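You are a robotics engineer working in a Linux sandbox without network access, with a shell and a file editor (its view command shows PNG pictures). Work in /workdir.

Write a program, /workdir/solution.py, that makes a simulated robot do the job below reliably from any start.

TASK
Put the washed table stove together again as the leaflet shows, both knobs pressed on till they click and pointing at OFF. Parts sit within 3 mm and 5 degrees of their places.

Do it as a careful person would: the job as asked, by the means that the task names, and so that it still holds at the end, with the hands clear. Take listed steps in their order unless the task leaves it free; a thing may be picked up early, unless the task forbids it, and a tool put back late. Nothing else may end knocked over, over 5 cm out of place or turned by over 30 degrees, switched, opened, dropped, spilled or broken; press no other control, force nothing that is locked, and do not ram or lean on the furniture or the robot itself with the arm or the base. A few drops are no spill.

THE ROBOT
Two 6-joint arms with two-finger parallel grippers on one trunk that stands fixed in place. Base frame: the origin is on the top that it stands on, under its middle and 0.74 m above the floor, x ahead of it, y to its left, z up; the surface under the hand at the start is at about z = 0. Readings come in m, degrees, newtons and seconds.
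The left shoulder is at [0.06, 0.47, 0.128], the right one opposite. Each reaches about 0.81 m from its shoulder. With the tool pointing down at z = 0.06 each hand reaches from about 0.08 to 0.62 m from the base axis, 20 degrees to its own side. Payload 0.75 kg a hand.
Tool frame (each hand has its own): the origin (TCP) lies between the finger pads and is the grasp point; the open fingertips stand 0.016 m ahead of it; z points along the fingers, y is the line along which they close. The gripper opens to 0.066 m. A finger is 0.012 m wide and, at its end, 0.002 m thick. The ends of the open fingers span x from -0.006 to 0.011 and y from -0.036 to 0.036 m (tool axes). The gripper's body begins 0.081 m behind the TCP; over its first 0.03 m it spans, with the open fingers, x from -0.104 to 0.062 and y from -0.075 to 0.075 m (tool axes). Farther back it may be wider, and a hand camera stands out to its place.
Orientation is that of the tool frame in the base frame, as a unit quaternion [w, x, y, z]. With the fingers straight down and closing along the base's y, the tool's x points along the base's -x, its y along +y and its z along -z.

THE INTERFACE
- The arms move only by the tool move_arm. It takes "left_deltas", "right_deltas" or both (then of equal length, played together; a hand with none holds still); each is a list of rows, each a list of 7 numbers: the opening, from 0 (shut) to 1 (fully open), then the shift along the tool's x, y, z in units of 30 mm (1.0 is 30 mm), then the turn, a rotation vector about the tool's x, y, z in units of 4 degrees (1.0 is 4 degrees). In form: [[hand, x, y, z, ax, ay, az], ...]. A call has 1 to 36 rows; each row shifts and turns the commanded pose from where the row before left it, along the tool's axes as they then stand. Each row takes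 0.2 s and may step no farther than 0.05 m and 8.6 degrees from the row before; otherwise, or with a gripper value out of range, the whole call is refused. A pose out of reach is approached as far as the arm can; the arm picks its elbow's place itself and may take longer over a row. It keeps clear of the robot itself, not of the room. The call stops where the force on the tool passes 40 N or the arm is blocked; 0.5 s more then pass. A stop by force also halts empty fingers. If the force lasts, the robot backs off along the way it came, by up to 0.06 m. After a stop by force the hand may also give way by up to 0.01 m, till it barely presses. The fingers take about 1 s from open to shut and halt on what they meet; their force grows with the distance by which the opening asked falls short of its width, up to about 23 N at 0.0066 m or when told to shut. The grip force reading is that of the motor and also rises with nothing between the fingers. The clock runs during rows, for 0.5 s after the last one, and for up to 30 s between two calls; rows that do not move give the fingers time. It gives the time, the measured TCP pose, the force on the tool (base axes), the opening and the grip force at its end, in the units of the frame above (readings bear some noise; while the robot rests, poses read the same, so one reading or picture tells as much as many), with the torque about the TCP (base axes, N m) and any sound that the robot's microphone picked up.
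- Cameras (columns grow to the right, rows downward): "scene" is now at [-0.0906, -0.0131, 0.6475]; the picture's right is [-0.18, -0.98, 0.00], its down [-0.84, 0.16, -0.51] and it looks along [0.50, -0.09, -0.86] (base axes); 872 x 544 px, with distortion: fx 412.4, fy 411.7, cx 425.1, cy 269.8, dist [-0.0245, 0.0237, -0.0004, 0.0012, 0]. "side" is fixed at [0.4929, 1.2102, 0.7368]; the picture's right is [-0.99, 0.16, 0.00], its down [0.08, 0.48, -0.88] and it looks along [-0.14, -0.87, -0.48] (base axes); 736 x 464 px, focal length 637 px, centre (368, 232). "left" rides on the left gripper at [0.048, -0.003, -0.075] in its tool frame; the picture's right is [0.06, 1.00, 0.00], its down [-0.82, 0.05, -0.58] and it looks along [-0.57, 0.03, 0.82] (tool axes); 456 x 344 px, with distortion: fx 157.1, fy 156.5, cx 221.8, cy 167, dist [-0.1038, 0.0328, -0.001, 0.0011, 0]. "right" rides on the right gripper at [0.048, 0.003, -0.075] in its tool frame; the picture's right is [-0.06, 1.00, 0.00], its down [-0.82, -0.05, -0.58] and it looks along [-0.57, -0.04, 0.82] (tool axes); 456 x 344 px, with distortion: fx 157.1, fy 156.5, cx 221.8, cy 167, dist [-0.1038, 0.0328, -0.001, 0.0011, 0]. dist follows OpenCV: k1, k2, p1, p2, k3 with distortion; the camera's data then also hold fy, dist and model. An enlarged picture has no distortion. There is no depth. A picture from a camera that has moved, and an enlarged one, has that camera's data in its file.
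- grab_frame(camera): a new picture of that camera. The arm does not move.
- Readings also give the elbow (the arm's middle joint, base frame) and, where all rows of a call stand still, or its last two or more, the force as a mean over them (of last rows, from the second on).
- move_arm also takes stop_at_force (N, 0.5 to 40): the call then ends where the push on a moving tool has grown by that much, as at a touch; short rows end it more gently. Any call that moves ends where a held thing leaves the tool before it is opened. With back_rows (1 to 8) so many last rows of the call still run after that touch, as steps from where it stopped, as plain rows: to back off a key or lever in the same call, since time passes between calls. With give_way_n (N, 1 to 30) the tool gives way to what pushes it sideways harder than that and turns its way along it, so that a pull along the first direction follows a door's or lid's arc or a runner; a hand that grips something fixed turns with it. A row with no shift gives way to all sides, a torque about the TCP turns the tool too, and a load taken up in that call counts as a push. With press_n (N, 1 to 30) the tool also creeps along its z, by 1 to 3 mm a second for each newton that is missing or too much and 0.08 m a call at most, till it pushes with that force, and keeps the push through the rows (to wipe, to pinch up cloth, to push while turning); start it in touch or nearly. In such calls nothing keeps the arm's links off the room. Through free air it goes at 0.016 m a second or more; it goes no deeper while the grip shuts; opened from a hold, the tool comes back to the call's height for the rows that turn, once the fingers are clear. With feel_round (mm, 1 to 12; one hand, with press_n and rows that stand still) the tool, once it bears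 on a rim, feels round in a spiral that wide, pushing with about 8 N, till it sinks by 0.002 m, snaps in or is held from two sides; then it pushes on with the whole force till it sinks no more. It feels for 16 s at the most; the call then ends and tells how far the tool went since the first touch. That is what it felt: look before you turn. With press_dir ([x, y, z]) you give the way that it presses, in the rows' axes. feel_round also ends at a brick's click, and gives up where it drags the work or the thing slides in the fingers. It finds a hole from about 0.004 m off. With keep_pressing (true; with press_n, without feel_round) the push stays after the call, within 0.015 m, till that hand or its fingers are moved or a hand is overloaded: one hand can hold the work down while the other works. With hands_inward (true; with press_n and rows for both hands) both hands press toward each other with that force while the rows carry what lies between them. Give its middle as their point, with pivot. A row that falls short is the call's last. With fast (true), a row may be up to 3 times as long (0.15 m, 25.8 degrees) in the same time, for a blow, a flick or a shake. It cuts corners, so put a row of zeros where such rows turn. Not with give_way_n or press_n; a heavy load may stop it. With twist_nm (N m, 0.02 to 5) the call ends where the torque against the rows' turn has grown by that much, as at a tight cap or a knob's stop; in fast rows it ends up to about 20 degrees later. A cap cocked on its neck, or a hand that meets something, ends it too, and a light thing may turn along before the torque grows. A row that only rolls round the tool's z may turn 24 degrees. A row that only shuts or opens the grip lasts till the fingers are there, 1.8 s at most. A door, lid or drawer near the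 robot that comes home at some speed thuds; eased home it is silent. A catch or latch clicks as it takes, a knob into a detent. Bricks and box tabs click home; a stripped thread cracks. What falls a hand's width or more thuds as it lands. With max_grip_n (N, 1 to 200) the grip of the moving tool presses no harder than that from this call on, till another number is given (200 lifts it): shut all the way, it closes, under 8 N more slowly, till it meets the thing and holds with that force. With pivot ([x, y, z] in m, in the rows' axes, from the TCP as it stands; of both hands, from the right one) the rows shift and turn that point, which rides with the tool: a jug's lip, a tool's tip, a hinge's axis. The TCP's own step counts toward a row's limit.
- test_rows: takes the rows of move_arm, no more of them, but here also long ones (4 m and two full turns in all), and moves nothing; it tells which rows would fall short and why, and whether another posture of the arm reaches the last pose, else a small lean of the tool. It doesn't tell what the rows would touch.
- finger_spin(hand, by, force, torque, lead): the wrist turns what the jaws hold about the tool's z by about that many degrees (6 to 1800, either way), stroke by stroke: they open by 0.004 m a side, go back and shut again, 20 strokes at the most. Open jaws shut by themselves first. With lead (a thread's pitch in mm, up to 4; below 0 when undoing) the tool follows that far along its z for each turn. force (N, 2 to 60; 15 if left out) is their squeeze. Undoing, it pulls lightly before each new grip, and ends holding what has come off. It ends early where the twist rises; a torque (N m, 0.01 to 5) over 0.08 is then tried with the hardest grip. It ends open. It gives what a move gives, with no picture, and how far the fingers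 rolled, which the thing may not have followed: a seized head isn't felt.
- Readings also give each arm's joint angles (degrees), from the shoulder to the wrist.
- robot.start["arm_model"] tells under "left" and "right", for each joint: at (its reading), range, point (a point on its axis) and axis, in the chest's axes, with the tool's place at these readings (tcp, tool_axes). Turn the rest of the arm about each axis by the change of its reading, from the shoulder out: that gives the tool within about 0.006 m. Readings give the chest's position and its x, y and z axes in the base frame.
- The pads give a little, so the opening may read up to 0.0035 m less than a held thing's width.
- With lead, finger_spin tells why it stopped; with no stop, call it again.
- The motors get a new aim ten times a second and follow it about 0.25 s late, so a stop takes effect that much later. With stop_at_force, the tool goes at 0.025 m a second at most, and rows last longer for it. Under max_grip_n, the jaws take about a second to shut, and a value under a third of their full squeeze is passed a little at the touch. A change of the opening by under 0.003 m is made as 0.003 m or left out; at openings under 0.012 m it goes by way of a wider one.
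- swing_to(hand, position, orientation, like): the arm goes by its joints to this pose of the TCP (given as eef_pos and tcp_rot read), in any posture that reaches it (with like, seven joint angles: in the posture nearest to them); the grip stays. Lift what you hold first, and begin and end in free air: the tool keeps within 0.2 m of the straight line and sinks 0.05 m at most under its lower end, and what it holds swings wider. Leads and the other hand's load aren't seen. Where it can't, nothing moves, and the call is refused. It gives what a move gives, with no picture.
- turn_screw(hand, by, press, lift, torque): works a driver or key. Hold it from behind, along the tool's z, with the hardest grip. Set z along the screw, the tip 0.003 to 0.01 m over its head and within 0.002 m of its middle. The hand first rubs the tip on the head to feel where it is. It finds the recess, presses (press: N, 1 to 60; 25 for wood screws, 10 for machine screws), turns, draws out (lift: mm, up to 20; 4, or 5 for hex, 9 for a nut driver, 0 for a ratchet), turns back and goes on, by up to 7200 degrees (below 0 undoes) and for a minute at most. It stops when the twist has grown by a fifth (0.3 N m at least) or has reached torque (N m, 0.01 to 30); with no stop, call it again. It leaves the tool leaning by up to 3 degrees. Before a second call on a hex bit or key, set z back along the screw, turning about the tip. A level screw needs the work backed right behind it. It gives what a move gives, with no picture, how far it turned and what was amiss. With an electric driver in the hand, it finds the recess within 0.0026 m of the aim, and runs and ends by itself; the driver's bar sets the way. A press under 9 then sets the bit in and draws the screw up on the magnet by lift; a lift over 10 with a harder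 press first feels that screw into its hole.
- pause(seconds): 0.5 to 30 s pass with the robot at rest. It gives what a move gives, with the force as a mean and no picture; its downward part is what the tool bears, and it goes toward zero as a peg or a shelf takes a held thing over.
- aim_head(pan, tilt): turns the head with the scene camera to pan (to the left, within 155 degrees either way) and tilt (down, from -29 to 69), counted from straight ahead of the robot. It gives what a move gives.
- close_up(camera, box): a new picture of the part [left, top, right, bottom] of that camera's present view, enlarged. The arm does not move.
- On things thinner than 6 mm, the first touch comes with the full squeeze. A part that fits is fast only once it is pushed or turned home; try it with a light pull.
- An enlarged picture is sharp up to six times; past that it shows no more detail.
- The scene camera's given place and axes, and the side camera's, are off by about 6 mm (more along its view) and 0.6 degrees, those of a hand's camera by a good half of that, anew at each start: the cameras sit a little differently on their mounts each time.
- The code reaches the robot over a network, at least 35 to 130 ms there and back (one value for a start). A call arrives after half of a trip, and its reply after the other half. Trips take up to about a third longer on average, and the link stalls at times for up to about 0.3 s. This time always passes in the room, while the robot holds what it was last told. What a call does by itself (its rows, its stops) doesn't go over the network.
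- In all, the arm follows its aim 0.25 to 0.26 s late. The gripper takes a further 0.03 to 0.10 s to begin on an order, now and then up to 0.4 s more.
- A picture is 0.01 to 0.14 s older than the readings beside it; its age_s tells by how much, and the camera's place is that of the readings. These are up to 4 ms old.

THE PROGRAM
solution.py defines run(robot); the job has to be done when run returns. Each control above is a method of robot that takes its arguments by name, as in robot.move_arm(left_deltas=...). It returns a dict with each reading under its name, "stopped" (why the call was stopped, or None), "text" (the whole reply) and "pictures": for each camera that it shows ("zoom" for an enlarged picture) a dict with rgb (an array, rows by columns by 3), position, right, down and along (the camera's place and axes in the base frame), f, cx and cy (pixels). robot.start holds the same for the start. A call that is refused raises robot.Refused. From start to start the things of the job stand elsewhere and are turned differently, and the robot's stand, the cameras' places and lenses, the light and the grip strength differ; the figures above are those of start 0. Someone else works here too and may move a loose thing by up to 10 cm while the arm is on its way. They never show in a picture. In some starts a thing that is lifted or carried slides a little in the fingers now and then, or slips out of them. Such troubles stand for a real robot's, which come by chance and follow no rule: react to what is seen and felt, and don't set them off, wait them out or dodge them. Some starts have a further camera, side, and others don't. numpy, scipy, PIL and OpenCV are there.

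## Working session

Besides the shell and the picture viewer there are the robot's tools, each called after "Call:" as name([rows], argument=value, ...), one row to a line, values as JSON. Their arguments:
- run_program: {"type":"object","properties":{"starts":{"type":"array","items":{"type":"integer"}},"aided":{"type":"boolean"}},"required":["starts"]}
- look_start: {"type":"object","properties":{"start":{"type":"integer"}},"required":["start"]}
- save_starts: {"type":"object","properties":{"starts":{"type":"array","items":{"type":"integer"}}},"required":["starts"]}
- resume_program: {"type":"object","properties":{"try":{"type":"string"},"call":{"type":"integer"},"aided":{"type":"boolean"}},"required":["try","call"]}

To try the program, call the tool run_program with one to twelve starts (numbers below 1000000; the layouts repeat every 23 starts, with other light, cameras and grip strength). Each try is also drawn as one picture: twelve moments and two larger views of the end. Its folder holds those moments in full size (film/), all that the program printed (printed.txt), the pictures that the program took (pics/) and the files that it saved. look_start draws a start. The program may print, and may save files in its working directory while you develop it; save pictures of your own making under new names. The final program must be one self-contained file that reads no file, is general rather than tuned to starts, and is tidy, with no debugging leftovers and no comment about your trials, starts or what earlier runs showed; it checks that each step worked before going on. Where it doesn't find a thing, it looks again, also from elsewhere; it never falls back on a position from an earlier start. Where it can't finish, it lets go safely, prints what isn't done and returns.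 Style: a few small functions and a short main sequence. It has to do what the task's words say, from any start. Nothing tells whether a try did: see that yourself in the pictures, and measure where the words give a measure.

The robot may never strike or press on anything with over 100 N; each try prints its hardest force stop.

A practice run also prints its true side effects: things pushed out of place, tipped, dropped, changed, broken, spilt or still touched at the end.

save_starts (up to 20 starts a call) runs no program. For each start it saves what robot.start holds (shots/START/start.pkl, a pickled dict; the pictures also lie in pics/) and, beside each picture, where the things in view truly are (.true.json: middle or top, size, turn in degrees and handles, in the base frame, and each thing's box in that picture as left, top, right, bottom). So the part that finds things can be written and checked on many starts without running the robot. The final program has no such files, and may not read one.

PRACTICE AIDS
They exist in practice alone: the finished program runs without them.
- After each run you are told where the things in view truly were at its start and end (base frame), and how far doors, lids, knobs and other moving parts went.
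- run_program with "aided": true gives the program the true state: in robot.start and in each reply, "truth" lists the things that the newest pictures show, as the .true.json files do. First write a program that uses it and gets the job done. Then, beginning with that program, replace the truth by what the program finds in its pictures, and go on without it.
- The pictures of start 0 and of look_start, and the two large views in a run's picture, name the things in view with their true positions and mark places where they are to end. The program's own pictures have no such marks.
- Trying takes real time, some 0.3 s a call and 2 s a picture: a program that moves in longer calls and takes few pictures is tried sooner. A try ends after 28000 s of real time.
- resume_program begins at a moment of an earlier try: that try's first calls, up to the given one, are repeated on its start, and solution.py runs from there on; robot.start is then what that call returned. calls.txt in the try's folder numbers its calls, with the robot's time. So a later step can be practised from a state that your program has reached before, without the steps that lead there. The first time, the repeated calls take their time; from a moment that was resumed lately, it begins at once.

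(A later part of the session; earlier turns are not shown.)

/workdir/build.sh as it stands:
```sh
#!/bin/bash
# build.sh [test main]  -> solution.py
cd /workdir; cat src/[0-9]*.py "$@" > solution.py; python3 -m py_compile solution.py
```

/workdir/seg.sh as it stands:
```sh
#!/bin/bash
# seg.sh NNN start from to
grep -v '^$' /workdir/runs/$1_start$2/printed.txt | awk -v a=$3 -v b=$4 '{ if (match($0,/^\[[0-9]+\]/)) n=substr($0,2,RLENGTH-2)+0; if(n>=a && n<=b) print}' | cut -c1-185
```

```bash
cd /workdir; cat src/70_skills.py src/80_survey.py src/90_main.py
```

```text
# ---------------------------------------------------------------- measuring with a hand's camera

VIEWPOINTS = (0.40, 0.21, 0, 0), (0.48, 0.18, 70, 0), (0.50, 0.19, -50, 15), (0.44, 0.23, 35, 10), (0.36, 0.22, -30, 0)


def recognise(view, kind, pose, spread):
    """Match a part near the pose; an outline that is mostly hidden counts for little.

    A knob whose turn is in doubt is tried all round; its white line tells its way.
    """
    yaws = range(0, 180, 20) if kind.shape is KNOB and spread[5] > 5 else [0]
    spread = [*spread[:5], min(spread[5], np.degrees(spread[0] * MM / kind.shape.reach)) * (kind.turns != ROUND)]
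    match = best([fit(view, kind.shape, pose @ turn("z", yaw), spread, blur) for yaw in yaws for blur in (6, 2)])
    if kind.shape is KNOB:
        ends = [match.pose, match.pose @ turn("z", 180)]
        ahead, behind = view.sample(view.colour, view.pixels(np.array(ends), POINTER)).mean((1, 2))
        if behind > 1.15 * ahead:
            match = refine(view, KNOB, ends[1], spread)
    whole = len(kind.shape.outline(view.eye(match.pose))[0])
    return replace(match, share=min(match.share, match.count / (0.6 * whole)))


def likeliest(view, kind, pose, doubts, others=()):
    """Seek a part round the pose with ever wider doubts, then round the others; a later match must be clearly better."""
    matches = [recognise(view, kind, pose, spread) for spread in doubts]
    matches += [recognise(view, kind, other, doubts[-1]) for other in others]
    return best([replace(match, share=match.share - 0.05 * min(k, 2.5)) for k, match in enumerate(matches)])


def measure(bench, arm, part, pose, *doubts, others=()):
    """The pose of a part as the hand's camera shows it, or None."""
    kind, margin = GLOSSY.get(part.kind, part.kind), (1.5 * doubts[-1][0] + 3) * MM
    view = arm.look(surround(pose, kind.shape.reach + margin, kind.shape.high[2]), bench.screens(part))
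    match = likeliest(view, kind, pose, doubts, others)
    return match.pose if match.share > (0.25 if part is arm.load else 0.35) else None


def measure_stove(bench, view):
    """The stove's pose in this view; the known one if too little of it is in sight."""
    shape = bench.built()
    sight = len(view.outline(shape, bench.stove)[0])
    match = best([fit(view, shape, bench.stove, (side, side, 0.75, 0.3, 0.3, 0.3)) for side in (0.7, 1.1, 1.5)])
    if sight > 150 and match.share < 0.4:
        raise Trouble("the stove is not where it was")
    return match.pose if sight > 80 and match.share > 0.4 else bench.stove


def calibrate(bench, arm):
    """Learn the true pose of the arm and of its camera from a few views of the stove and the fingers over it."""
    way, mounts, sightings = bench.stove[:2, 3] - arm.shoulder[:2], [], []
    bearing = np.degrees(np.arctan2(way[1], way[0]))
    for reach, z, roll, lean in VIEWPOINTS:
        place = arm.shoulder[:2] + unit(way) * min(reach, norm(way) - 0.02)
        tool = down(*place, z, bearing, lean) @ turn("z", roll)
        if len(sightings) == 3 or bench.costs(arm, [[tool]], OPEN)[0] == np.inf:
            continue
        bench.travel(arm, tool)
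        mounts.append(arm.find_fingers())
        arm.mount = best(mounts).pose
        view = arm.look(carry(bench.stove, STOVE.edges[::20, :3]))
        guesses = view.pose @ twist(grid([0], [0], [0], *[(-4, 0, 4)] * 3)) @ inv(view.pose) @ bench.stove
        match = best([fit(view, STOVE, guess, (6, 6, 4, 2, 2, 2)) for guess in guesses])
        if match.share > 0.55:
            sightings.append((arm.joints, bench.stove @ inv(match.pose) @ view.pose))
            arm.calibrate(sightings)
    bench.park(arm)
    if len(sightings) < 2:
        raise Trouble(f"the {arm.side} camera does not show the stove")


# ---------------------------------------------------------------- picking and placing

def approach(bench, move):
    """Bring the open fingers up to the part; tells whether it lies as the move was planned."""
    arm, part, planned = move.arm, move.part, move.part.pose
    arm.grip(move.grasp.opening)
    bench.travel(arm, arm.entry(planned @ move.take))
    for near, far, distance in (((3, 3, 1, 0.5, 0.5, 4), (10, 10, 1.5, 1, 1, 12), 22),
                                ((1, 1, 0.7, 0.3, 0.3, 2), (3, 3, 2, 2, 2, 4), 9)):
        pose = measure(bench, arm, part, part.pose, near, far)
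        if pose is None:
            bench.doubts.append((part.kind.name, planned))
            raise Trouble(f"the {part.kind.name} is not where it was")
        part.pose = pose
        if gap(pose, planned) > 8 or abs(heading(inv(planned) @ pose)) > 8:
            return False
        arm.glide(backed(pose @ move.take, distance), 12)
    return True


def pick(bench, move):
    arm, part = move.arm, move.part
    tool = part.pose @ move.take
    arm.glide(backed(tool, 3), 5)
    arm.glide(tool, 5, free=False)
    if norm((arm.tool - tool)[:3, 3]) > 6 * MM:
        raise Trouble(f"the fingers do not get down to the {part.kind.name}")
    arm.grip(0)
    if abs(arm.width - move.grasp.width) > 4 * MM:
        raise Trouble(f"the fingers missed the {part.kind.name}")
    arm.load, arm.hold = part, inv(arm.tool) @ part.pose
    arm.hold[1, 3] = inv(move.take)[1, 3]
    arm.glide(raised(arm.tool, part.kind.lead + 20))
    check_hold(bench, arm, 1.5)
    arm.retreat(arm.entry(tool))


def check_hold(bench, arm, doubt=0.5):
    """Measure how the load sits in the fingers; tells whether it is tilted as before."""
    part, before, pinch = arm.load, arm.hold, shift(3 * MM, 0, 12 * MM)
    swung = [arm.tool @ pinch @ turn("y", angle) @ inv(pinch) @ before for angle in (-22, -11, 11, 22)]
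    pose = measure(bench, arm, part, arm.tool @ before, np.multiply([1, 1, 1, 0.5, 0.5, 1], doubt),
                   (3, 3, 3, 0.5, 0.5, 1), (3, 3, 3, 4, 4, 4), others=swung)
    if pose is None:
        raise Trouble(f"the {part.kind.name} is not in the fingers as it was")
    part.pose, arm.hold = pose, inv(arm.tool) @ pose
    return tilt(inv(before) @ arm.hold) < 4


def line_up(bench, arm, goal):
    """Hold the load just over the goal on the stove; gives that goal as it is seen from close by."""
    part = arm.load
    arm.glide(raised(goal @ inv(arm.hold), part.kind.lead + 18), 12)
    view = arm.look(surround(goal, 0.11, 0), [(part.kind.shape, arm.tool @ arm.hold)])
    goal = measure_stove(bench, view) @ inv(bench.stove) @ goal
    arm.glide(raised(goal @ inv(arm.hold), part.kind.lead + 8))
    return goal


def lower(arm, tool, start, end):
    """Go down from one height over the tool's pose to another; tells whether nothing stood in the way."""
    for height in np.linspace(start, end, int((start - end) / 4) + 2)[1:]:
        arm.glide(raised(tool, height), 2, free=False)
        if (arm.tool - tool)[2, 3] / MM > height + 5:
            return False
    return True


def press(arm, tool):
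    """Push harder and harder until the knob snaps on; tells whether it did."""
    for depth in range(3, 45, 3):
        if "snap" in arm.reply["text"] or arm.reply[arm.side + "_ft_force"][2] > 30:
            break
        arm.glide(raised(tool, -depth), 50, free=False)
    return "snap" in arm.reply["text"]


def feel_in(arm, goal):
    """Lower the load to the goal; where it stands on an edge, try just beside. Tells whether it went home."""
    kind = arm.load.kind
    for aside, angle in ((0, 0), *((1.3, angle) for angle in range(0, 720, 144))):
        tool = shift(*turn("z", angle)[:2, 0] * aside * MM) @ goal @ inv(arm.hold)
        arm.glide(raised(tool, kind.lead + 2))
        if lower(arm, tool, kind.lead + 2, 0.5 if kind.shape is KNOB else -2.5):
            home = kind.shape is not KNOB or press(arm, tool)
            arm.glide(tool, 50, free=False)
            return home
    return False


def let_go(arm, opening):
    arm.grip(opening)
    arm.load = None
    arm.retreat(backed(arm.tool, HOVER), 8)


def put_down(bench, arm, goal, opening):
    """Set the load down on the table."""
    part = arm.load
    bench.travel(arm, arm.entry(goal @ inv(arm.hold)))
    arm.glide(raised(goal @ inv(arm.hold), 12))
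    lower(arm, goal @ inv(arm.hold), 12, -1)
    part.pose = goal
    let_go(arm, opening)


def tip_over(bench, arm):
    """Hold an upturned load on its edge, past the vertical, just over a free spot; let it sink right side up."""
    spots = free_spots(bench, arm.load, [arm], 15)
    tools = [down(*spot[:2, 3], 0.044, yaw, 72) for spot in spots for yaw in range(0, 360, 15)]
    costs = bench.costs(arm, [(tool, raised(tool, 110)) for tool in tools], OPEN, arm.load)
    if not np.isfinite(costs).any():
        raise Trouble(f"there is no room to tip the {arm.load.kind.name} over")
    tool = tools[costs.argmin()]
    bench.travel(arm, raised(tool, 110))
    arm.glide(raised(tool, 25))
    lower(arm, tool, 25, 0)
    arm.grip(OPEN)
    arm.load = None
    arm.retreat(raised(tool, 110))


def seat(bench, move):
    """Put the load on its seat and see whether it sits there."""
    arm, part = move.arm, move.part
    for _ in range(4):
        goal = easiest(bench, arm, [move.goal], part.kind.turns)
        bench.travel(arm, arm.entry(goal @ inv(arm.hold)))
        if check_hold(bench, arm):
            goal = line_up(bench, arm, goal)
            if check_hold(bench, arm) and feel_in(arm, goal):
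                break
            arm.retreat(raised(arm.tool, part.kind.lead + 10), 5)
    else:
        raise Trouble(f"the {part.kind.name} does not go onto its seat")
    let_go(arm, move.grasp.opening)
    pose = measure(bench, arm, part, goal, (0.7, 0.7, 0.5, 0.5, 0.5, 2), (2, 2, 1, 0.5, 0.5, 2), (4, 4, 3, 4, 4, 6))
    part.pose = move.goal
    if pose is None:
        raise Trouble(f"the {part.kind.name} has left its seat")
    if np.all(np.abs(untwist(inv(goal) @ pose)) < (3, 3, 2.5, 4.5, 4.5, 4)):
        part.seat = move.seat
    else:
        part.pose = pose

# ---------------------------------------------------------------- the survey

CELL = np.array([0.26, 0.28])
CELLS = grid(0.34 + CELL[0] * np.arange(-1, 2), -0.07 + CELL[1] * np.arange(-2, 3))
SEARCH_ORDER = sorted(KINDS, key=lambda kind: -len(kind.shape.edges))


def patch(middle, size, step):
    """Places on the table, step millimetres apart."""
    return grid(*(np.arange(m - s / 2, m + s / 2, step * MM) for m, s in zip(middle, size)), [0.0])


def scan(view, shape, yaws, places, step, keep):
    """The best few matches of a shape that stands level on one of the places, turned by one of the yaws."""
    found, poses = [], []
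    for yaw in yaws:
        pose = shift(*places.mean(0)) @ turn("z", yaw)
        guesses = np.tile(pose, (len(places), 1, 1))
        guesses[:, :3, 3] = places
        edges = shape.outline(view.eye(pose))
        scores = view.scores(edges, pose, guesses, 0.55 * step * view.scale(pose), 60)
        found += [(scores[k], guesses[k].copy()) for k in np.argsort(-scores)[:60]]
    for _, pose in sorted(found, key=lambda item: -item[0]):
        if len(poses) < keep and all(gap(pose, other) > 20 for other in poses):
            poses.append(pose)
    return [fit(view, shape, pose, (step / 2, step / 2, 0, 0, 0, np.ptp(yaws) / len(yaws) / 2)) for pose in poses]


def find_stove(bench):
    """Find the stove by its bright body and by what is on top of it."""
    shape = bench.built()
    for place in ((0.3, -0.07), (0.3, 0.15), (0.3, -0.3)):
        view = bench.head.look(patch(place, (0.7, 0.9), 50))
        bodies = scan(view, BODY, np.arange(0, 180, 5), patch(place, (0.4, 0.5), 12), 12, 3)
        stove = best([fit(view, shape, body.pose @ turn("z", flip), (side, side, 4, 0.4, 0.4, 1))
                      for body in bodies for flip in (0, 180) for side in (4, 9)])
        if stove.share > 0.5:
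            return stove.pose
    raise Trouble("the stove is not to be seen")


def calibrate_head(bench):
    """Learn how the head's camera sits from views in which the stove must stand level in the same place."""
    stove, sightings = find_stove(bench), []
    for aside in ((0, 0), (-28, 8), (28, 8), (-24, -16), (24, -16)):
        view = bench.head.look(surround(stove, 0.21, 0.08), aside=aside)
        match = fit(view, STOVE, stove, (8, 8, 6, 0.6, 0.6, 0.6))
        if match.share > 0.5:
            sightings.append((view.pose, inv(view.pose) @ match.pose))

    def misses(x):
        bench.head.mount, bench.stove = twist(x[:6]), level(stove, 0) @ twist([*x[6:8], 0, 0, 0, x[8]])
        errors = [untwist(inv(bench.stove) @ camera @ bench.head.mount @ seen) / [0.6, 0.6, 1, 0.15, 0.15, 0.08]
                  for camera, seen in sightings]
        return np.r_[np.ravel(errors), x / [4, 4, 7, 0.4, 0.4, 0.4, 50, 50, 5]]

    misses(least_squares(misses, np.zeros(9), loss="soft_l1").x)


def find_leaflet(head):
    view = head.look(surround(shift(0.66, -0.07), 0.4, 0.25))
    return best(scan(view, LEAFLET, np.arange(-102, -77, 3), patch((0.62, -0.07), (0.3, 0.6), 10), 10, 3)).pose


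def map_room(bench, views):
    """Find the walls where the colour of wood ends, and other people's things where it is broken."""
    xs, ys = np.arange(0, 0.9, 0.005), np.arange(0.73, -0.87, -0.005)
    places = grid(xs, ys, [0.0])
    nearest, colours = norm(places[:, None, :2] - CELLS, axis=2).argmin(1), np.zeros(places.shape)
    for k, view in enumerate(views):
        colours[nearest == k] = view.sample(view.colour, view.pixels(np.eye(4), places[nearest == k])[None])[0]
    warmth = np.log((colours[:, 0] + 8) / (colours[:, 2] + 8)).reshape(len(xs), len(ys))
    i = np.argmax(np.percentile(warmth[:-3] - warmth[3:], 60, axis=1) * (xs[:-3] > 0.5))
    j = np.argmax(np.percentile(warmth[:i, :-3] - warmth[:i, 3:], 60, axis=0) * (ys[:-3] < -0.4))
    bench.room = [(LEAFLET, find_leaflet(bench.head)), (CORNER, shift(xs[i], ys[j]))]
    other = np.zeros(warmth.shape, bool)
    other[:i, :j] = np.abs(warmth[:i, :j] - np.percentile(warmth[:i, :j], 70)) > 0.27
    patches = label(binary_opening(other, np.ones((4, 4))))[0].ravel()
    known = patches[bench.free_room(places) < 0.01]
    bench.clutter = KDTree(places[(patches > 0) & ~np.isin(patches, known), :2])


def vacant(bench, shape, places):
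    """Which places are not taken by a part that is known already."""
    return np.all([norm(places[:, :2] - part.pose[:2, 3], axis=1) > 0.8 * (shape.high[0] + part.kind.shape.high[0])
                   for part in bench.parts if part.seat is None] + [np.ones(len(places))], axis=0)


def candidates(bench, kind, view, cell):
    """The likeliest poses of a part in a cell, on the table or on the stove."""
    yaws = [0] if kind.turns == ROUND else np.arange(0, 360 / kind.turns, np.degrees(6 * MM / kind.shape.reach))
    places = patch(cell, CELL, 4)
    places[BODY.distance(carry(inv(bench.stove), places + 0.03 * UP), 0.01) < 0, 2] = TOP * MM
    places = places[vacant(bench, kind.shape, places)]
    seated = [part.pose for part in bench.parts if part.kind is kind and part.seat is not None]
    matches = scan(view, kind.shape, yaws, places, 4, 3) if len(places) else []
    return [match for match in matches if match.share > 0.3 and all(gap(match.pose, pose) > 20 for pose in seated)]


def inspect(bench, kind, camera, pose, *doubts):
    """Take a closer look at a likely part; gives how sure it is, and the part as it lies."""
    view = camera.look(surround(pose, kind.shape.reach + 0.02, kind.shape.high[2]), bench.screens())
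    match = likeliest(view, kind, pose, doubts)
    if kind in UPTURNED:
        other = likeliest(view, UPTURNED[kind], pose, doubts)
        if other.share + 0.1 > match.share:
            kind, match = UPTURNED[kind], other
    doubted = any(name == kind.name and gap(pose, place) < 20 for name, place in bench.doubts)
    return match.share - 0.15 * doubted, Part(kind, match.pose)


def accept(bench, findings):
    """Take the surest findings for the parts that are missing."""
    for share, part in sorted(findings, key=lambda finding: -finding[0]):
        apart = all(norm((part.pose - other.pose)[:3, 3]) > 25 * MM for other in bench.parts if other.seat is None)
        if bench.missing(part.kind) and share > 0.5 and apart:
            bench.parts.append(part)


def find_parts(bench, kind, camera, sights):
    """Inspect the likeliest parts of a kind that these views of cells show."""
    matches, findings = [match for view, cell in sights for match in candidates(bench, kind, view, cell)], []
    for match in sorted(matches, key=lambda match: -match.share):
        if len(findings) < bench.missing(kind) + 2 and all(gap(match.pose, part.pose) > 20 for _, part in findings):
            findings.append(inspect(bench, kind, camera, match.pose, (3, 3, 1, 0.3, 0.3, 8)))
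    return findings


def find_fallen(bench, kind, pose):
    """Inspect what lies at or below the pose where a part was last known; it may lean on something."""
    view = bench.head.look(surround(level(pose, 0), kind.shape.reach + 0.07, 0.09), bench.screens())
    random, guesses = np.random.default_rng(0), [pose]
    for z in np.linspace(0, min(pose[2, 3], 0.09), 150):
        guesses.append(level(pose, z) @ twist(random.normal(size=6) * (25, 25, 0, 15, 15, 10)))
    match = best([recognise(view, kind, guess, (8, 8, 8, 6, 6, 4)) for guess in guesses])
    share, part = inspect(bench, kind, bench.head, match.pose, (2, 2, 2, 2, 2, 2))
    return share - 0.08, part


def survey(bench):
    """Find the stove, the loose parts and all that is in the way with the head's camera."""
    stove = level(find_stove(bench), 0)
    stove = fit(bench.head.look(surround(stove, 0.21, 0.08)), bench.built(), stove, (4, 4, 0.3, 0.1, 0.1, 0.5)).pose
    if gap(stove, bench.stove) > 2.5 or abs(heading(inv(bench.stove) @ stove)) > 0.7:
        bench.put_stove(stove)
    bench.parts = [part for part in bench.parts if part.seat is not None]
    views = [bench.head.look(patch(cell, CELL + 0.24, 40), bench.screens()) for cell in CELLS]
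    for kind in SEARCH_ORDER:
        if bench.missing(kind):
            findings = find_parts(bench, kind, bench.head, zip(views, CELLS))
            if bench.latest is not None and bench.latest.kind.name == kind.name:
                findings.append(find_fallen(bench, kind, bench.latest.pose))
            accept(bench, findings)
    map_room(bench, views)


def search(bench, kind):
    """Look for missing parts from other sides, cell by cell, with the hands' cameras."""
    for arm in bench.arms:
        for cell in CELLS[(CELLS[:, 1] > 0) == (arm.side == "left")]:
            tools = [down(*cell, 0.24, yaw) @ shift(x=0.2) for yaw in range(0, 360, 20)]
            costs = bench.costs(arm, [[tool] for tool in tools], OPEN)
            if bench.missing(kind) and costs.min() < np.inf:
                bench.travel(arm, tools[costs.argmin()])
                view = arm.look(patch(cell, CELL + 0.2, 40), bench.screens())
                accept(bench, find_parts(bench, kind, arm, [(view, cell)]))
        bench.park(arm)


# ---------------------------------------------------------------- the job

def unload(bench, arm):
    """Set down what the hand holds: on a free spot if it gets there, else right below."""
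    opening = arm.width + 14 * MM
    try:
        put_down(bench, arm, easiest(bench, arm, free_spots(bench, arm.load, [arm]), ROUND), opening)
    except Trouble:
        if arm.load is not None and arm.width > 1 * MM:
            lower(arm, arm.tool, 0, -arm.tool[2, 3] / MM)
            let_go(arm, opening)
        raise


def withdraw(bench):
    """Bring both hands back up and out of the way, empty."""
    for arm in bench.arms:
        if arm.load is not None and arm.width < 1 * MM:
            arm.load.pose, arm.load = arm.tool @ arm.hold, None
        if arm.load is None:
            arm.grip(max(arm.opening, arm.width + 12 * MM))
        if arm.tool[2, 3] < CRUISE + 0.04:
            arm.retreat(arm.entry(arm.tool), 10)
        arm.anchor()
        if arm.load is not None:
            unload(bench, arm)
        arm.grip(OPEN)
        bench.park(arm)


def carry_out(bench, move):
    """Make the move; if it fails, its grasp is liked less from then on."""
    bench.latest = move.part
    bench.setbacks.append((move.arm, move.grasp))
    if approach(bench, move):
        pick(bench, move)
        if move.seat is None:
            put_down(bench, move.arm, move.goal, move.grasp.opening)
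        elif move.part.upturned:
            tip_over(bench, move.arm)
            raise Trouble(f"the {move.part.kind.name} had to be tipped over")
        else:
            seat(bench, move)
    bench.setbacks.pop()
    move.arm.retreat(move.arm.entry(move.arm.tool, 0))
    bench.park(move.arm)


def assemble(bench, kind):
    """Put all parts of a kind on their seats; after a mishap, look at the whole table anew."""
    mishap = bench.missing(kind) > 0
    for _ in range(12):
        try:
            if mishap:
                withdraw(bench)
                survey(bench)
            mishap = False
            if bench.missing(kind):
                search(bench, kind)
            if bench.open_seats(kind):
                carry_out(bench, next_move(bench, kind))
        except (Trouble, bench.robot.Refused) as trouble:
            print(f"Looking again: {trouble}.")
            mishap = True
        if not mishap and not bench.open_seats(kind):
            return
    raise Trouble(f"the {kind.name} could not be put on")


def run(robot):
    bench = Bench(robot)
    try:
        withdraw(bench)
        calibrate_head(bench)
        survey(bench)
        for arm in bench.arms:
            calibrate(bench, arm)
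        for kind in KINDS:
            assemble(bench, kind)
        print("The stove is put together.")
    except (Trouble, robot.Refused) as trouble:
        print(f"Stopped: {trouble}. Not put on:", ", ".join(kind.name for kind in KINDS if bench.open_seats(kind)))
        with contextlib.suppress(Trouble, robot.Refused):
            withdraw(bench)
```

```bash
cd /workdir; ./build.sh; for s in 97 98 103; do echo "#### $s"; grep -n -E 'DROP|Looking|GIVE UP|DONE|====|Error|SURVEY' runs/023_start$s/printed.txt | cut -c1-260; done; cat t11.py; cat trace.py; cat rec.py
```

```text
#### 97
40:[110] SURVEY missing [] corner [ 775.0 -685.0] cpu 57
53:[130] ==== drip dish right cost 1.7 grasp 0 seat 1 from [ 452.0 -567.0   -0.0] cpu 0.8
58:[156] DROP drip dish [ 346.0 -168.0  112.0] tilt 0 stove [-59.0 131.0] -> ([0.351, -0.203, 0.04], 45, 35)
59:Looking again: test drop.
94:[256] SURVEY missing ['drip dish'] corner [ 770.0 -685.0] cpu 75
112:[304] ==== drip dish left cost 1.7 grasp 0 seat 0 from [168.0 200.0  -0.0] cpu 0.4
117:[330] DROP drip dish [ 299.0   26.0   96.0] tilt 9 stove [-29.0 -67.0] -> ([0.3, 0.026, 0.07], 3, 1)
118:Looking again: test drop.
154:[432] SURVEY missing ['drip dish'] corner [ 770.0 -685.0] cpu 74
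174:[482] ==== drip dish right cost 1.6 grasp 1 seat 1 from [ 300.0   26.0   62.0] cpu 0.4
209:Looking again: no drip dish is in sight and within reach.
244:[661] SURVEY missing [] corner [ 770.0 -685.0] cpu 56
245:[661] ==== drip dish left cost 2.0 grasp 1 seat 0 from [188.0 -94.0  59.0] cpu 0.2
263:[692] ==== large burner crown left cost 2.4 grasp 2 seat 0 from [ 451.0  154.0    0.0] cpu 0.7
279:[721] ==== small burner crown right cost 3.8 grasp 6 seat 0 from [ 194.0 -424.0    0.0] cpu 0.7
295:[750] ==== large flame cap left cost 3.9 grasp 6 seat 0 from [ 324.0  362.0    0.0] cpu 0.6
300:[776] DROP large flame cap [ 415.0  230.0  102.0] tilt 16 stove [-161.0 -260.0] -> ([0.409, 0.226, 0.005], 0, 7)
301:Looking again: test drop.
328:[858] SURVEY missing [] corner [ 770.0 -685.0] cpu 51
329:[858] ==== large flame cap left cost 3.0 grasp 2 seat 0 from [ 408.0  227.0    0.0] cpu 0.6
334:Looking again: the left arm was held up (stopped in row 6 (left hand): the held thing left the tool; the commanded pose is now the measured one).
361:[951] SURVEY missing [] corner [ 770.0 -685.0] cpu 47
362:[951] ==== large flame cap left cost 4.1 grasp 2 seat 0 from [ 405.0  225.0    0.0] cpu 0.5
377:[979] ==== small flame cap right cost 1.0 grasp 0 seat 0 from [ 498.0 -287.0    0.0] cpu 0.6
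382:[1004] DROP small flame cap [ 318.0 -130.0  133.0] tilt 0 stove [-35.0  91.0] -> ([0.316, -0.132, 0.075], 12, 3)
383:Looking again: test drop.
404:[1080] SURVEY missing [] corner [ 770.0 -685.0] cpu 46
405:[1080] ==== small flame cap right cost 0.9 grasp 5 seat 0 from [ 318.0 -131.0   68.0] cpu 0.8
420:[1108] ==== pan stand right cost 0.7 grasp 3 seat 0 from [ 334.0 -337.0   -0.0] cpu 0.3
425:[1134] DROP pan stand [ 353.0 -296.0   91.0] tilt 0 stove [-56.0 259.0] -> ([0.353, -0.312, 0.025], 0, 16)
426:Looking again: test drop.
439:[1202] SURVEY missing [] corner [ 770.0 -685.0] cpu 94
440:[1202] ==== pan stand left cost 0.7 grasp 4 seat 1 from [597.0 259.0  -0.0] cpu 0.3
455:[1230] ==== pan stand right cost 0.9 grasp 0 seat 0 from [ 354.0 -311.0   -0.0] cpu 0.1
470:[1258] DONE
#### 98
39:[108] SURVEY missing [] corner [ 775.0 -785.0] cpu 55
52:[128] ==== drip dish right cost 1.7 grasp 0 seat 0 from [ 231.0 -465.0    0.0] cpu 0.7
57:Looking again: the right arm was held up (stopped in row 7 (right hand): the held thing left the tool; the commanded pose is now the measured one).
92:[239] SURVEY missing [] corner [ 775.0 -785.0] cpu 74
93:[239] ==== drip dish right cost 1.8 grasp 1 seat 1 from [ 229.0 -465.0    0.0] cpu 0.8
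98:[265] DROP drip dish [ 253.0 -352.0  111.0] tilt 1 stove [-32.0 160.0] -> ([0.252, -0.365, 0.037], 40, 13)
99:Looking again: test drop.
134:[365] SURVEY missing [] corner [ 770.0 -785.0] cpu 75
135:[365] ==== drip dish right cost 2.4 grasp 0 seat 0 from [ 251.0 -359.0   33.0] cpu 0.8
140:Looking again: the right arm was held up (stopped in row 7 (right hand): the held thing left the tool; the commanded pose is now the measured one).
152:    if DROPS['fails']>3: raise RuntimeError('GIVE UP')
154:RuntimeError: GIVE UP
#### 103
41:[112] SURVEY missing [] corner [ 770.0 -685.0] cpu 57
54:[132] ==== drip dish left cost 1.7 grasp 0 seat 1 from [ 74.0 122.0  -0.0] cpu 0.8
59:[158] DROP drip dish [ 129.0   59.0  104.0] tilt 3 stove [ 182.0 -146.0] -> ([0.123, 0.04, 0.047], 60, 20)
60:Looking again: test drop.
96:[260] SURVEY missing [] corner [ 770.0 -690.0] cpu 75
97:[260] ==== drip dish left cost 2.4 grasp 0 seat 1 from [ 126.0   35.0   43.0] cpu 0.6
115:[291] ==== drip dish right cost 1.8 grasp 0 seat 0 from [ 214.0 -457.0    0.0] cpu 0.2
120:[316] DROP drip dish [ 331.0 -314.0  124.0] tilt 7 stove [-53.0 208.0] -> ([0.345, -0.304, 0.024], 20, 18)
121:Looking again: test drop.
157:[418] SURVEY missing [] corner [ 770.0 -690.0] cpu 80
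158:[418] ==== drip dish right cost 1.3 grasp 1 seat 0 from [ 345.0 -306.0   17.0] cpu 0.2
176:[449] ==== large burner crown left cost 6.9 grasp 0 seat None from [ 304.0  356.0    0.0] cpu 3.0
185:[471] ==== large burner crown right cost 1.0 grasp 1 seat 0 from [ 120.0  120.0    0.0] cpu 0.7
188:Looking again: the large burner crown is not where it was.
221:[573] SURVEY missing [] corner [ 770.0 -685.0] cpu 67
222:[573] ==== large burner crown right cost 3.8 grasp 2 seat 0 from [ 134.0  213.0    1.0] cpu 0.6
227:[598] DROP large burner crown [ 285.0   35.0  126.0] tilt 0 stove [  25.0 -136.0] -> ([0.296, 0.147, 0.011], 180, 113)
228:Looking again: test drop.
260:[692] SURVEY missing ['large burner crown'] corner [ 770.0 -690.0] cpu 58
278:Looking again: no large burner crown is in sight and within reach.
311:[837] SURVEY missing ['large burner crown'] corner [ 770.0 -690.0] cpu 53
326:Looking again: no large burner crown is in sight and within reach.
338:    if DROPS['fails']>3: raise RuntimeError('GIVE UP')
340:RuntimeError: GIVE UP
_seat=seat; DROPS=dict(n=0,rng=None,done=set(),fails=0)
def seat(bench,move):
    arm,part=move.arm,move.part; key=(part.kind.name,move.seat); rng=DROPS['rng']
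    if key in DROPS['done'] or rng.random()>(0.8 if part.kind.turns==4 or part.kind is KINDS[0] else 0.45) or now()>1150:
        DROPS['done'].add(key); DROPS['fails']=0; return _seat(bench,move)
    DROPS['done'].add(key)
    goal=easiest(bench,arm,[move.goal],part.kind.turns); path=bench.route(arm,arm.joints_for(arm.entry(goal@inv(arm.hold))))
    arm.follow(path[:max(1,int(len(path)*rng.uniform(0.2,0.75)))]); P=arm.tool@arm.hold
    arm.grip(OPEN); arm.retreat(raised(arm.tool,20)); part.pose=P; arm.load=None
    withdraw(bench); bench.head.look(patch(P[:2,3],(0.4,0.4),40))
    T=[t for t in ROB[0].truth if t['name']==part.kind.name]
    t=min(T,key=lambda t:norm(t['centre'][:2]-P[:2,3])) if T else None
    note('DROP',part.kind.name,np.round(P[:3,3]*1000),f'tilt {tilt(P):.0f}','stove',np.round((inv(bench.stove)@P)[:2,3]*1000),'->',t and (t['centre'],t['tilt'],round(norm(t['centre'][:2]-P[:2,3])*1000)))
    raise Trouble('test drop')
_sv=survey
def survey(b):
    DROPS['fails']+=1
    if DROPS['fails']>3: raise RuntimeError('GIVE UP')
    _sv(b)
def main(robot):
    bench=Bench(robot); withdraw(bench); calibrate_head(bench); survey(bench)
    for arm in bench.arms: calibrate(bench,arm)
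    DROPS['rng']=np.random.default_rng(int(abs(bench.stove[0,3])*1e7))
    for kind in KINDS[:6]: assemble(bench,kind)
    note('DONE')
# dev only: logging wrappers
import sys
LOG=[]; ROB=[None]; STATES={}; TRACK=[]; VERBOSE=False
def now(): return len(ROB[0].log)-1
def note(*a): print(f"[{now()}]",*a,flush=True)
_fit=fit; _View=View.__init__
def _init(self,picture,*a,**k):
    _View(self,picture,*a,**k); self.n=now()
View.__init__=_init
ALL=KINDS+list(UPTURNED.values())
def shape_name(shape):
    for k in ALL:
        if k.shape is shape: return k.name
    return {id(STOVE):'stove',id(BODY):'body',id(LEAFLET):'leaflet'}.get(id(shape),'fingers')
def versus(name,pose):
    T=[t for t in ROB[0].truth if t['name']==name]
    if not T: return ''
    t=min(T,key=lambda t:norm(t['centre'][:2]-pose[:2,3])); k=[k for k in KINDS if k.name==name][0]
    c=carry(pose,np.array([[0,0,t['size'][2]/2]]))[0]
    return f"err {(c-t['centre'])*1000} tilt {tilt(pose):.1f}/{t['tilt']}"+(f" yaw {wrap(heading(pose)-t['yaw'],360/k.turns):.1f}" if k.turns<5 else '')
def fit(view,shape,pose,spread,*a):
    m=_fit(view,shape,pose,spread,*a); caller=sys._getframe(1).f_code.co_name; up=sys._getframe(2).f_code.co_name
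    if {'scan','recognise','find_stove','find_fingers','calibrate'}&{caller,up}: return m
    name='fingers' if caller=='find_fingers' else 'stove'; LOG.append((view.n,name,view.pose.copy(),pose,m.pose,m.share,m.count,spread))
    note('  fit',name,f'{m.share:.2f} {m.count}',untwist(inv(pose)@m.pose),'at',np.round(m.pose[:3,3]*1000).astype(int),f'{heading(m.pose):.1f}')
    return m
_recognise=recognise; _measure=measure; SHARES=[]
def recognise(view,kind,pose,spread):
    m=_recognise(view,kind,pose,spread)
    if spread[0]==8: return m
    LOG.append((view.n,kind.name+'^'*(kind in UPTURNED.values()),view.pose.copy(),pose,m.pose,m.share,m.count,spread)); SHARES.append(m)
    if 'inspect' in [sys._getframe(k).f_code.co_name for k in (2,3)]: note('  see',kind.name+'^'*(kind in UPTURNED.values()),f'{m.share:.2f} {m.count}','at',np.round(m.pose[:3,3]*1000).astype(int),versus(kind.name,m.pose))
    return m
def measure(bench,arm,part,pose,*doubts,**kw):
    SHARES.clear(); p=_measure(bench,arm,part,pose,*doubts,**kw); q=pose if p is None else p; who=sys._getframe(1).f_code.co_name
    d=untwist(inv(arm.tool)@q@inv(pose)@arm.tool) if who=='check_hold' else untwist(inv(pose)@q)
    note(' ',{'seat':'rest','check_hold':'hold'}.get(who,who),part.kind.name,'/'.join(f'{m.share:.2f}'+'*'*(m.pose is p) for m in SHARES),d,'at',np.round(q[:3,3]*1000).astype(int),versus(part.kind.name,q),'FAILED' if p is None else '')
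    return p
_ff=Arm.find_fingers; _cal=Arm.calibrate
def ff(self):
    g=_ff(self); c,m=g.share,g.pose; LOG.append((now(),'fingers',self.tool@self.mount,self.tool,self.tool@self.mount@inv(m),c,0,None))
    note('  fingers',f'{c:.2f}',untwist(self.mount@inv(m))); return g
def cal(self,S):
    _cal(self,S); note('  calib',self.side,len(S),self.offsets,untwist(self.origin),'res',np.abs(untwist(np.array([self.mount@inv(c)@self.tool_at(q) for q,c in S]))).max(0))
Arm.find_fingers=ff; Arm.calibrate=cal
_lower=lower
def lower(arm,tool,start,end):
    ok=_lower(arm,tool,start,end)
    if not ok: note('  blocked',arm.load.kind.name,(arm.tool-tool)[:3,3]*1000)
    return ok
ARM_KEYS=('offsets','origin','bias','way','opening','hold','command','mount')
def state(b):
    return dict(stove=b.stove,parts=[(ALL.index(p.kind),p.pose,p.seat) for p in b.parts],head=b.head.mount,room=[p for _,p in b.room],clutter=b.clutter.data,
      arms=[dict({k:getattr(a,k) for k in ARM_KEYS},load=None if a.load is None else b.parts.index(a.load)) for a in b.arms])
def restore(b,st):
    b.stove=st['stove']; b.parts=[Part(ALL[k],p,s) for k,p,s in st['parts']]; b.head.mount=st['head']
    b.room=list(zip((LEAFLET,CORNER),st['room'])); b.clutter=KDTree(st['clutter'])
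    for a,d in zip(b.arms,st['arms']):
        for k,v in d.items(): setattr(a,k,(None if v is None else b.parts[v]) if k=='load' else v)
_follow=Arm.follow
def follow(self,path,free=True):
    q0,b0,w0=self.joints,self.bias,self.way
    try: _follow(self,path,free)
    finally:
        TRACK.append(dict(n=now(),side=self.side,q0=q0,goal=path[-1],q=self.joints,cmd=self.command,bias=b0,way0=w0,way=self.way,free=free,load=self.load and self.load.kind.name,path=np.array(path)))
        if VERBOSE or not free: note('    move',len(path),(self.tool-self.tool_at(path[-1]))[:3,3]*1000,'F',np.array(self.reply[self.side+'_ft_force']),f'w {self.width*1000:.1f}')
Arm.follow=follow
_next_move=next_move; _survey=survey; _carry_out=carry_out
def next_move(b,kind):
    STATES[now()]=state(b); t=time.process_time(); m=_next_move(b,kind)
    note('====',kind.name+'^'*m.part.upturned,m.arm.side,f'cost {m.cost:.1f} grasp',kind.grasps.index(m.grasp),'seat',m.seat,'from',np.round(m.part.pose[:3,3]*1000),f'cpu {time.process_time()-t:.1f}'); return m
def survey(b,*a):
    t=time.process_time(); _survey(b,*a); STATES[now()]=state(b)
    note('SURVEY missing',[k.name for k in KINDS if b.missing(k)],'corner',b.room[1][1][:2,3]*1000,f'cpu {time.process_time()-t:.0f}')
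_run=run
def run(robot):
    robot=ROB[0]=Rec(robot); t=time.time()
    try: (globals().get('main') or _run)(robot)
    except Exception: traceback.print_exc(file=sys.stdout)
    finally: robot.save(fits=LOG,states=STATES,track=TRACK); note(f'END real {time.time()-t:.0f} cpu {time.process_time():.0f}'); print('\n'*3000)

import pickle, time, traceback
class Rec:
    """dev only: records every call"""
    def __init__(s, robot):
        s._r=robot; s.start=robot.start; s.Refused=robot.Refused; s.log=[('start',{},robot.start)]; s.truth=[]
    def __getattr__(s, name):
        def call(**k):
            if len(s.log)>1400: raise RuntimeError('dev cap on calls')
            try: r=getattr(s._r,name)(**k)
            except s.Refused as e:
                s.log.append((name,k,dict(refused=str(e)))); raise
            r.setdefault('pictures',{}); r.setdefault('stopped',None); slim=dict(r); slim['pictures']={c:{a:b for a,b in p.items() if a!='rgb'} for c,p in r['pictures'].items()}
            s.log.append((name,k,slim))
            if r['pictures']: s.truth=r.get('truth') or []
            heard=[l for l in r['text'].split('\n') if l.startswith('heard')]
            if heard or r['stopped']: print(f'[{len(s.log)-1}] !!',heard,r['stopped'],flush=True)
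            return r
        return call
    def save(s, **extra):
        pickle.dump((s.log,extra),open('log.pkl','wb'))
def truth_pose(t, z=None):
    P=shift(t['centre'][0],t['centre'][1],t['foot_top_z'][0] if z is None else z)@turn('z',t['yaw'])
    return P@shift(y=-.0135) if t['name']=='table stove' else P
np.set_printoptions(precision=1,suppress=True,linewidth=170,floatmode='fixed',sign=' ')
```

```bash
cd /workdir; diff -r src_old5 src; ls runs/023_start97 runs/023_start97/film; cat sh2.py
```

```text
diff -r src_old5/50_bench.py src/50_bench.py
17c17,18
<         self.stove, self.parts, self.doubts, self.setbacks = None, [], [], []
---
>         self.stove, self.parts, self.latest = None, [], None
>         self.doubts, self.setbacks = [], []
86c87
<         fits = ((postures > JOINT_LOW) & (postures < JOINT_HIGH)).all((1, 2))
---
>         fits = np.array([np.all((row > JOINT_LOW) & (row < JOINT_HIGH)) for row in postures], bool)
diff -r src_old5/80_survey.py src/80_survey.py
115c115,116
<         if bench.missing(part.kind) and share > 0.5 and vacant(bench, part.kind.shape, part.pose[None, :3, 3])[0]:
---
>         apart = all(norm((part.pose - other.pose)[:3, 3]) > 25 * MM for other in bench.parts if other.seat is None)
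>         if bench.missing(part.kind) and share > 0.5 and apart:
128,131c129,137
< def inspect_seats(bench, kind):
<     """A part that was let go or lost over its seat may lie on it, straight or askew."""
<     seats = [bench.stove @ kind.seats()[seat] for seat in bench.open_seats(kind)]
<     return [inspect(bench, kind, bench.head, pose, (1.5, 1.5, 1, 0.5, 0.5, 2), (5, 5, 3, 5, 5, 8)) for pose in seats]
---
> def find_fallen(bench, kind, pose):
>     """Inspect what lies at or below the pose where a part was last known; it may lean on something."""
>     view = bench.head.look(surround(level(pose, 0), kind.shape.reach + 0.07, 0.09), bench.screens())
>     random, guesses = np.random.default_rng(0), [pose]
>     for z in np.linspace(0, min(pose[2, 3], 0.09), 150):
>         guesses.append(level(pose, z) @ twist(random.normal(size=6) * (25, 25, 0, 15, 15, 10)))
>     match = best([recognise(view, kind, guess, (8, 8, 8, 6, 6, 4)) for guess in guesses])
>     share, part = inspect(bench, kind, bench.head, match.pose, (2, 2, 2, 2, 2, 2))
>     return share - 0.08, part
134c140
< def survey(bench, due=None):
---
> def survey(bench):
145c151,153
<             accept(bench, findings + inspect_seats(bench, kind) if kind is due else findings)
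---
>             if bench.latest is not None and bench.latest.kind.name == kind.name:
>                 findings.append(find_fallen(bench, kind, bench.latest.pose))
>             accept(bench, findings)
diff -r src_old5/90_main.py src/90_main.py
19c19
<             arm.load = None
---
>             arm.load.pose, arm.load = arm.tool @ arm.hold, None
32a33
>     bench.latest = move.part
50c51
<     mishap = False
---
>     mishap = bench.missing(kind) > 0
55c56
<                 survey(bench, kind)
---
>                 survey(bench)
runs/023_start97:
calls.txt
film
film.png
log.pkl
pics
printed.txt
solution.py

runs/023_start97/film:
00_0s.png
01_51s.png
02_116s.png
03_186s.png
04_295s.png
05_496s.png
06_706s.png
07_979s.png
08_1211s.png
09_1505s.png
10_1760s.png
11_2084s.png
exec(open('/workdir/lib.py').read())
# sh2.py run:n ...  best (green) and first (red) fit
ims=[];C={}
for a in sys.argv[1:]:
    r,s,n=a.split(':'); n=int(n); run=f'runs/{r}_start{s}'
    if run not in C: C[run]=load(run)
    log,e=C[run]; F=[f for f in e['fits'] if f[0]==n and f[1] in SHAPES]
    if not F: ims.append(log[n][2]['pictures']['zoom']['rgb']); continue
    B=max(F,key=lambda f:f[5]); v=get_view(log,n,F[0][2]); v.rgb=np.uint8(255*(v.rgb/255)**0.6)
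    ims.append(overlay(v,[(SHAPES[f[1]],f[4]) for f in ([B] if B is F[0] else [B,F[0]])],2 if v.size[0]<600 else 1))
mont(ims,'v/a.png',3,608,sys.argv[1:])
```

```bash
cd /workdir; ./seg.sh 023 97 480 700 | grep -v '   move' | grep -v ' see [a-ce-z]' | head -90
```

```text
[480]   see drip dish 0.26 98 at [613 -51  -1] err [262.1 151.9 -34.4] tilt 0.5/45
[481]   see drip dish 0.20 77 at [645 -44  -1] err [294.0 159.5 -34.4] tilt 0.2/45
[482] ==== drip dish right cost 1.6 grasp 1 seat 1 from [ 300.0   26.0   62.0] cpu 0.4
[485]   approach drip dish 0.72*/0.72 [-0.2 -1.1  1.5 -0.3 -0.2 -0.0] at [ 301   26   63] err [ 1.4  0.3  0.5] tilt 3.1/3 
[487]   approach drip dish 0.74*/0.73 [-0.5 -0.1 -0.3 -0.1  0.2  0.0] at [ 301   25   63] err [ 1.4 -0.3  0.2] tilt 3.3/3 
[493]   hold drip dish 0.82*/0.83/0.84/0.30/0.84/0.82/0.24 [ 2.6 -0.9 -0.1 -0.8 -1.3 -0.5] at [ 299   26  101] err [ 1.6  0.1  0.1] tilt 2.8/3 
[496]   hold drip dish 0.81*/0.82/0.81/0.80/0.82/0.83/0.48 [ 0.0  0.1 -0.1  0.1 -0.1 -0.0] at [205 -84 110] err [ 1.0  1.4  0.1] tilt 0.2/1 
[498]   fit stove 0.74 85 [-0.4 -0.3  0.2 -0.2 -0.1 -0.1] at [276 -42   0] -175.4
[498]   fit stove 0.73 84 [-0.4 -0.4  0.3 -0.3 -0.0 -0.1] at [276 -42   0] -175.4
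[498]   fit stove 0.74 85 [-0.4 -0.4  0.3 -0.3 -0.0 -0.1] at [276 -42   0] -175.4
[500]   hold drip dish 0.86*/0.86/0.86/0.43/0.85/0.86/0.46 [ 0.0 -0.0  0.1 -0.0 -0.0 -0.0] at [187 -93  86] err [ 1.8  1.1  0.4] tilt 0.3/1 
[511]   rest drip dish 0.86*/0.86/0.86 [-0.6  0.2  0.5 -0.2 -0.3 -0.0] at [188 -93  61] err [ 0.7  1.7  0.7] tilt 0.6/0 
[516]   see drip dish 0.09 33 at [ 207  237    0] err [ 20.1 332.4 -60.0] tilt 0.0/0
[517]   see drip dish 0.07 26 at [ 146  138    1] err [-41.1 232.9 -58.9] tilt 0.2/0
[518]   see drip dish 0.13 49 at [ 172  129    1] err [-14.8 223.7 -59.0] tilt 0.2/0
[521]   see drip dish 0.12 41 at [ 272  135    0] err [ 84.6 229.9 -60.2] tilt 0.0/0
[524]   see drip dish 0.33 87 at [ 304  605    1] err [116.7 699.6 -58.5] tilt 0.3/0
[525]   see drip dish 0.29 107 at [ 472  629    0] err [285.5 724.2 -60.0] tilt 0.3/0
[528]   see drip dish 0.15 50 at [ 608  135    0] err [257.4 337.8 -33.2] tilt 0.1/45
[531]   see drip dish 0.08 22 at [ 542  588    0] err [354.5 682.9 -60.1] tilt 0.1/0
[542]   see drip dish 0.08 28 at [ 348 -667    1] err [  -2.7 -464.1  -32.3] tilt 0.0/45
[545]   see drip dish 0.15 47 at [ 447 -343   -1] err [  96.3 -140.0  -34.2] tilt 0.1/45
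[546]   see drip dish 0.08 22 at [ 420 -330   -1] err [  69.0 -126.7  -34.4] tilt 0.2/45
[549]   see drip dish 0.12 42 at [ 403   41   60] err [  52.1  243.8   26.7] tilt 0.1/45
[552]   see drip dish 0.10 37 at [ 616 -664   -1] err [ 264.7 -460.8  -33.7] tilt 0.1/45
[553]   see drip dish 0.08 25 at [ 602 -645    0] err [ 251.1 -442.0  -33.0] tilt 0.1/45
[556]   see drip dish 0.09 35 at [ 661 -348    0] err [ 310.0 -145.1  -32.7] tilt 0.1/45
[557]   see drip dish 0.12 43 at [ 638 -360    0] err [ 287.4 -156.7  -33.5] tilt 0.0/45
[560]   see drip dish 0.24 89 at [647 -48   0] err [295.6 155.4 -32.8] tilt 0.2/45
Looking again: no drip dish is in sight and within reach.
[573]   fit stove 0.87 742 [-0.0  0.2 -0.0  0.0 -0.0  0.0] at [276 -43   0] -175.3
[611]   see drip dish 0.35 129 at [305 609  -1] err [118.5 703.9 -60.5] tilt 0.4/0
[613]   see drip dish 0.23 106 at [ 5  4  1] err [-181.6   99.2  -59.2] tilt 0.1/0
[615]   see drip dish 0.22 80 at [ 617 -250    1] err [266.0 -47.3 -32.4] tilt 0.3/45
[619]   see drip dish 0.69 213 at [188 -94  59] err [ 0.6  1.0 -0.5] tilt 0.1/0
[661] SURVEY missing [] corner [ 770.0 -685.0] cpu 56
[661] ==== drip dish left cost 2.0 grasp 1 seat 0 from [188.0 -94.0  59.0] cpu 0.2
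[664]   approach drip dish 0.86*/0.87 [ 0.2 -0.9  0.4  0.1 -0.3  0.0] at [188 -93  60] err [ 0.7  1.9 -0.1] tilt 0.3/0 
[666]   approach drip dish 0.70*/0.68 [-0.2  0.0  0.0  0.1 -0.1  0.0] at [188 -93  60] err [ 0.9  1.8 -0.1] tilt 0.4/0 
[672]   hold drip dish 0.85*/0.85/0.85/0.21/0.84/0.85/0.85 [ 0.8 -0.2 -0.1 -0.8 -0.2 -0.1] at [188 -92  96] err [ 0.8  1.2  0.1] tilt 0.6/1 
[675]   hold drip dish 0.76*/0.75/0.76/0.30/0.75/0.77/0.30 [ 0.1 -0.0 -0.0 -0.0 -0.1 -0.0] at [361 -63 109] err [-0.0  0.6 -0.3] tilt 0.2/0 
[677]   fit stove 0.82 123 [ 0.7  0.0  0.0  0.1 -0.2 -0.2] at [275 -43   0] -175.5
[677]   fit stove 0.81 121 [ 0.8  0.0  0.0  0.1 -0.2 -0.2] at [275 -43   0] -175.5
[677]   fit stove 0.81 121 [ 0.8  0.0  0.0  0.1 -0.2 -0.2] at [275 -43   0] -175.5
[679]   hold drip dish 0.79*/0.79/0.79/0.28/0.80/0.79/0.34 [-0.0 -0.0  0.0 -0.0 -0.0 -0.0] at [370 -80  86] err [ 0.1  0.4 -0.4] tilt 0.2/0 
[690]   rest drip dish 0.81*/0.81/0.81 [ 0.4  1.3 -0.0  0.1 -0.1  0.0] at [371 -80  60] err [ 0.3  0.4 -0.2] tilt 0.3/0 
[692] ==== large burner crown left cost 2.4 grasp 2 seat 0 from [ 451.0  154.0    0.0] cpu 0.7
[695]   approach large burner crown 0.72*/0.73 [-1.0  0.0 -0.3 -0.1 -0.1 -0.0] at [ 450  154    0] err [-1.8  1.3 -0.1] tilt 0.2/0 
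[697]   approach large burner crown 0.69*/0.70 [-0.3  0.3  0.3 -0.0 -0.1 -0.0] at [ 450  155    0] err [-2.1  1.7  0.2] tilt 0.3/0 
```

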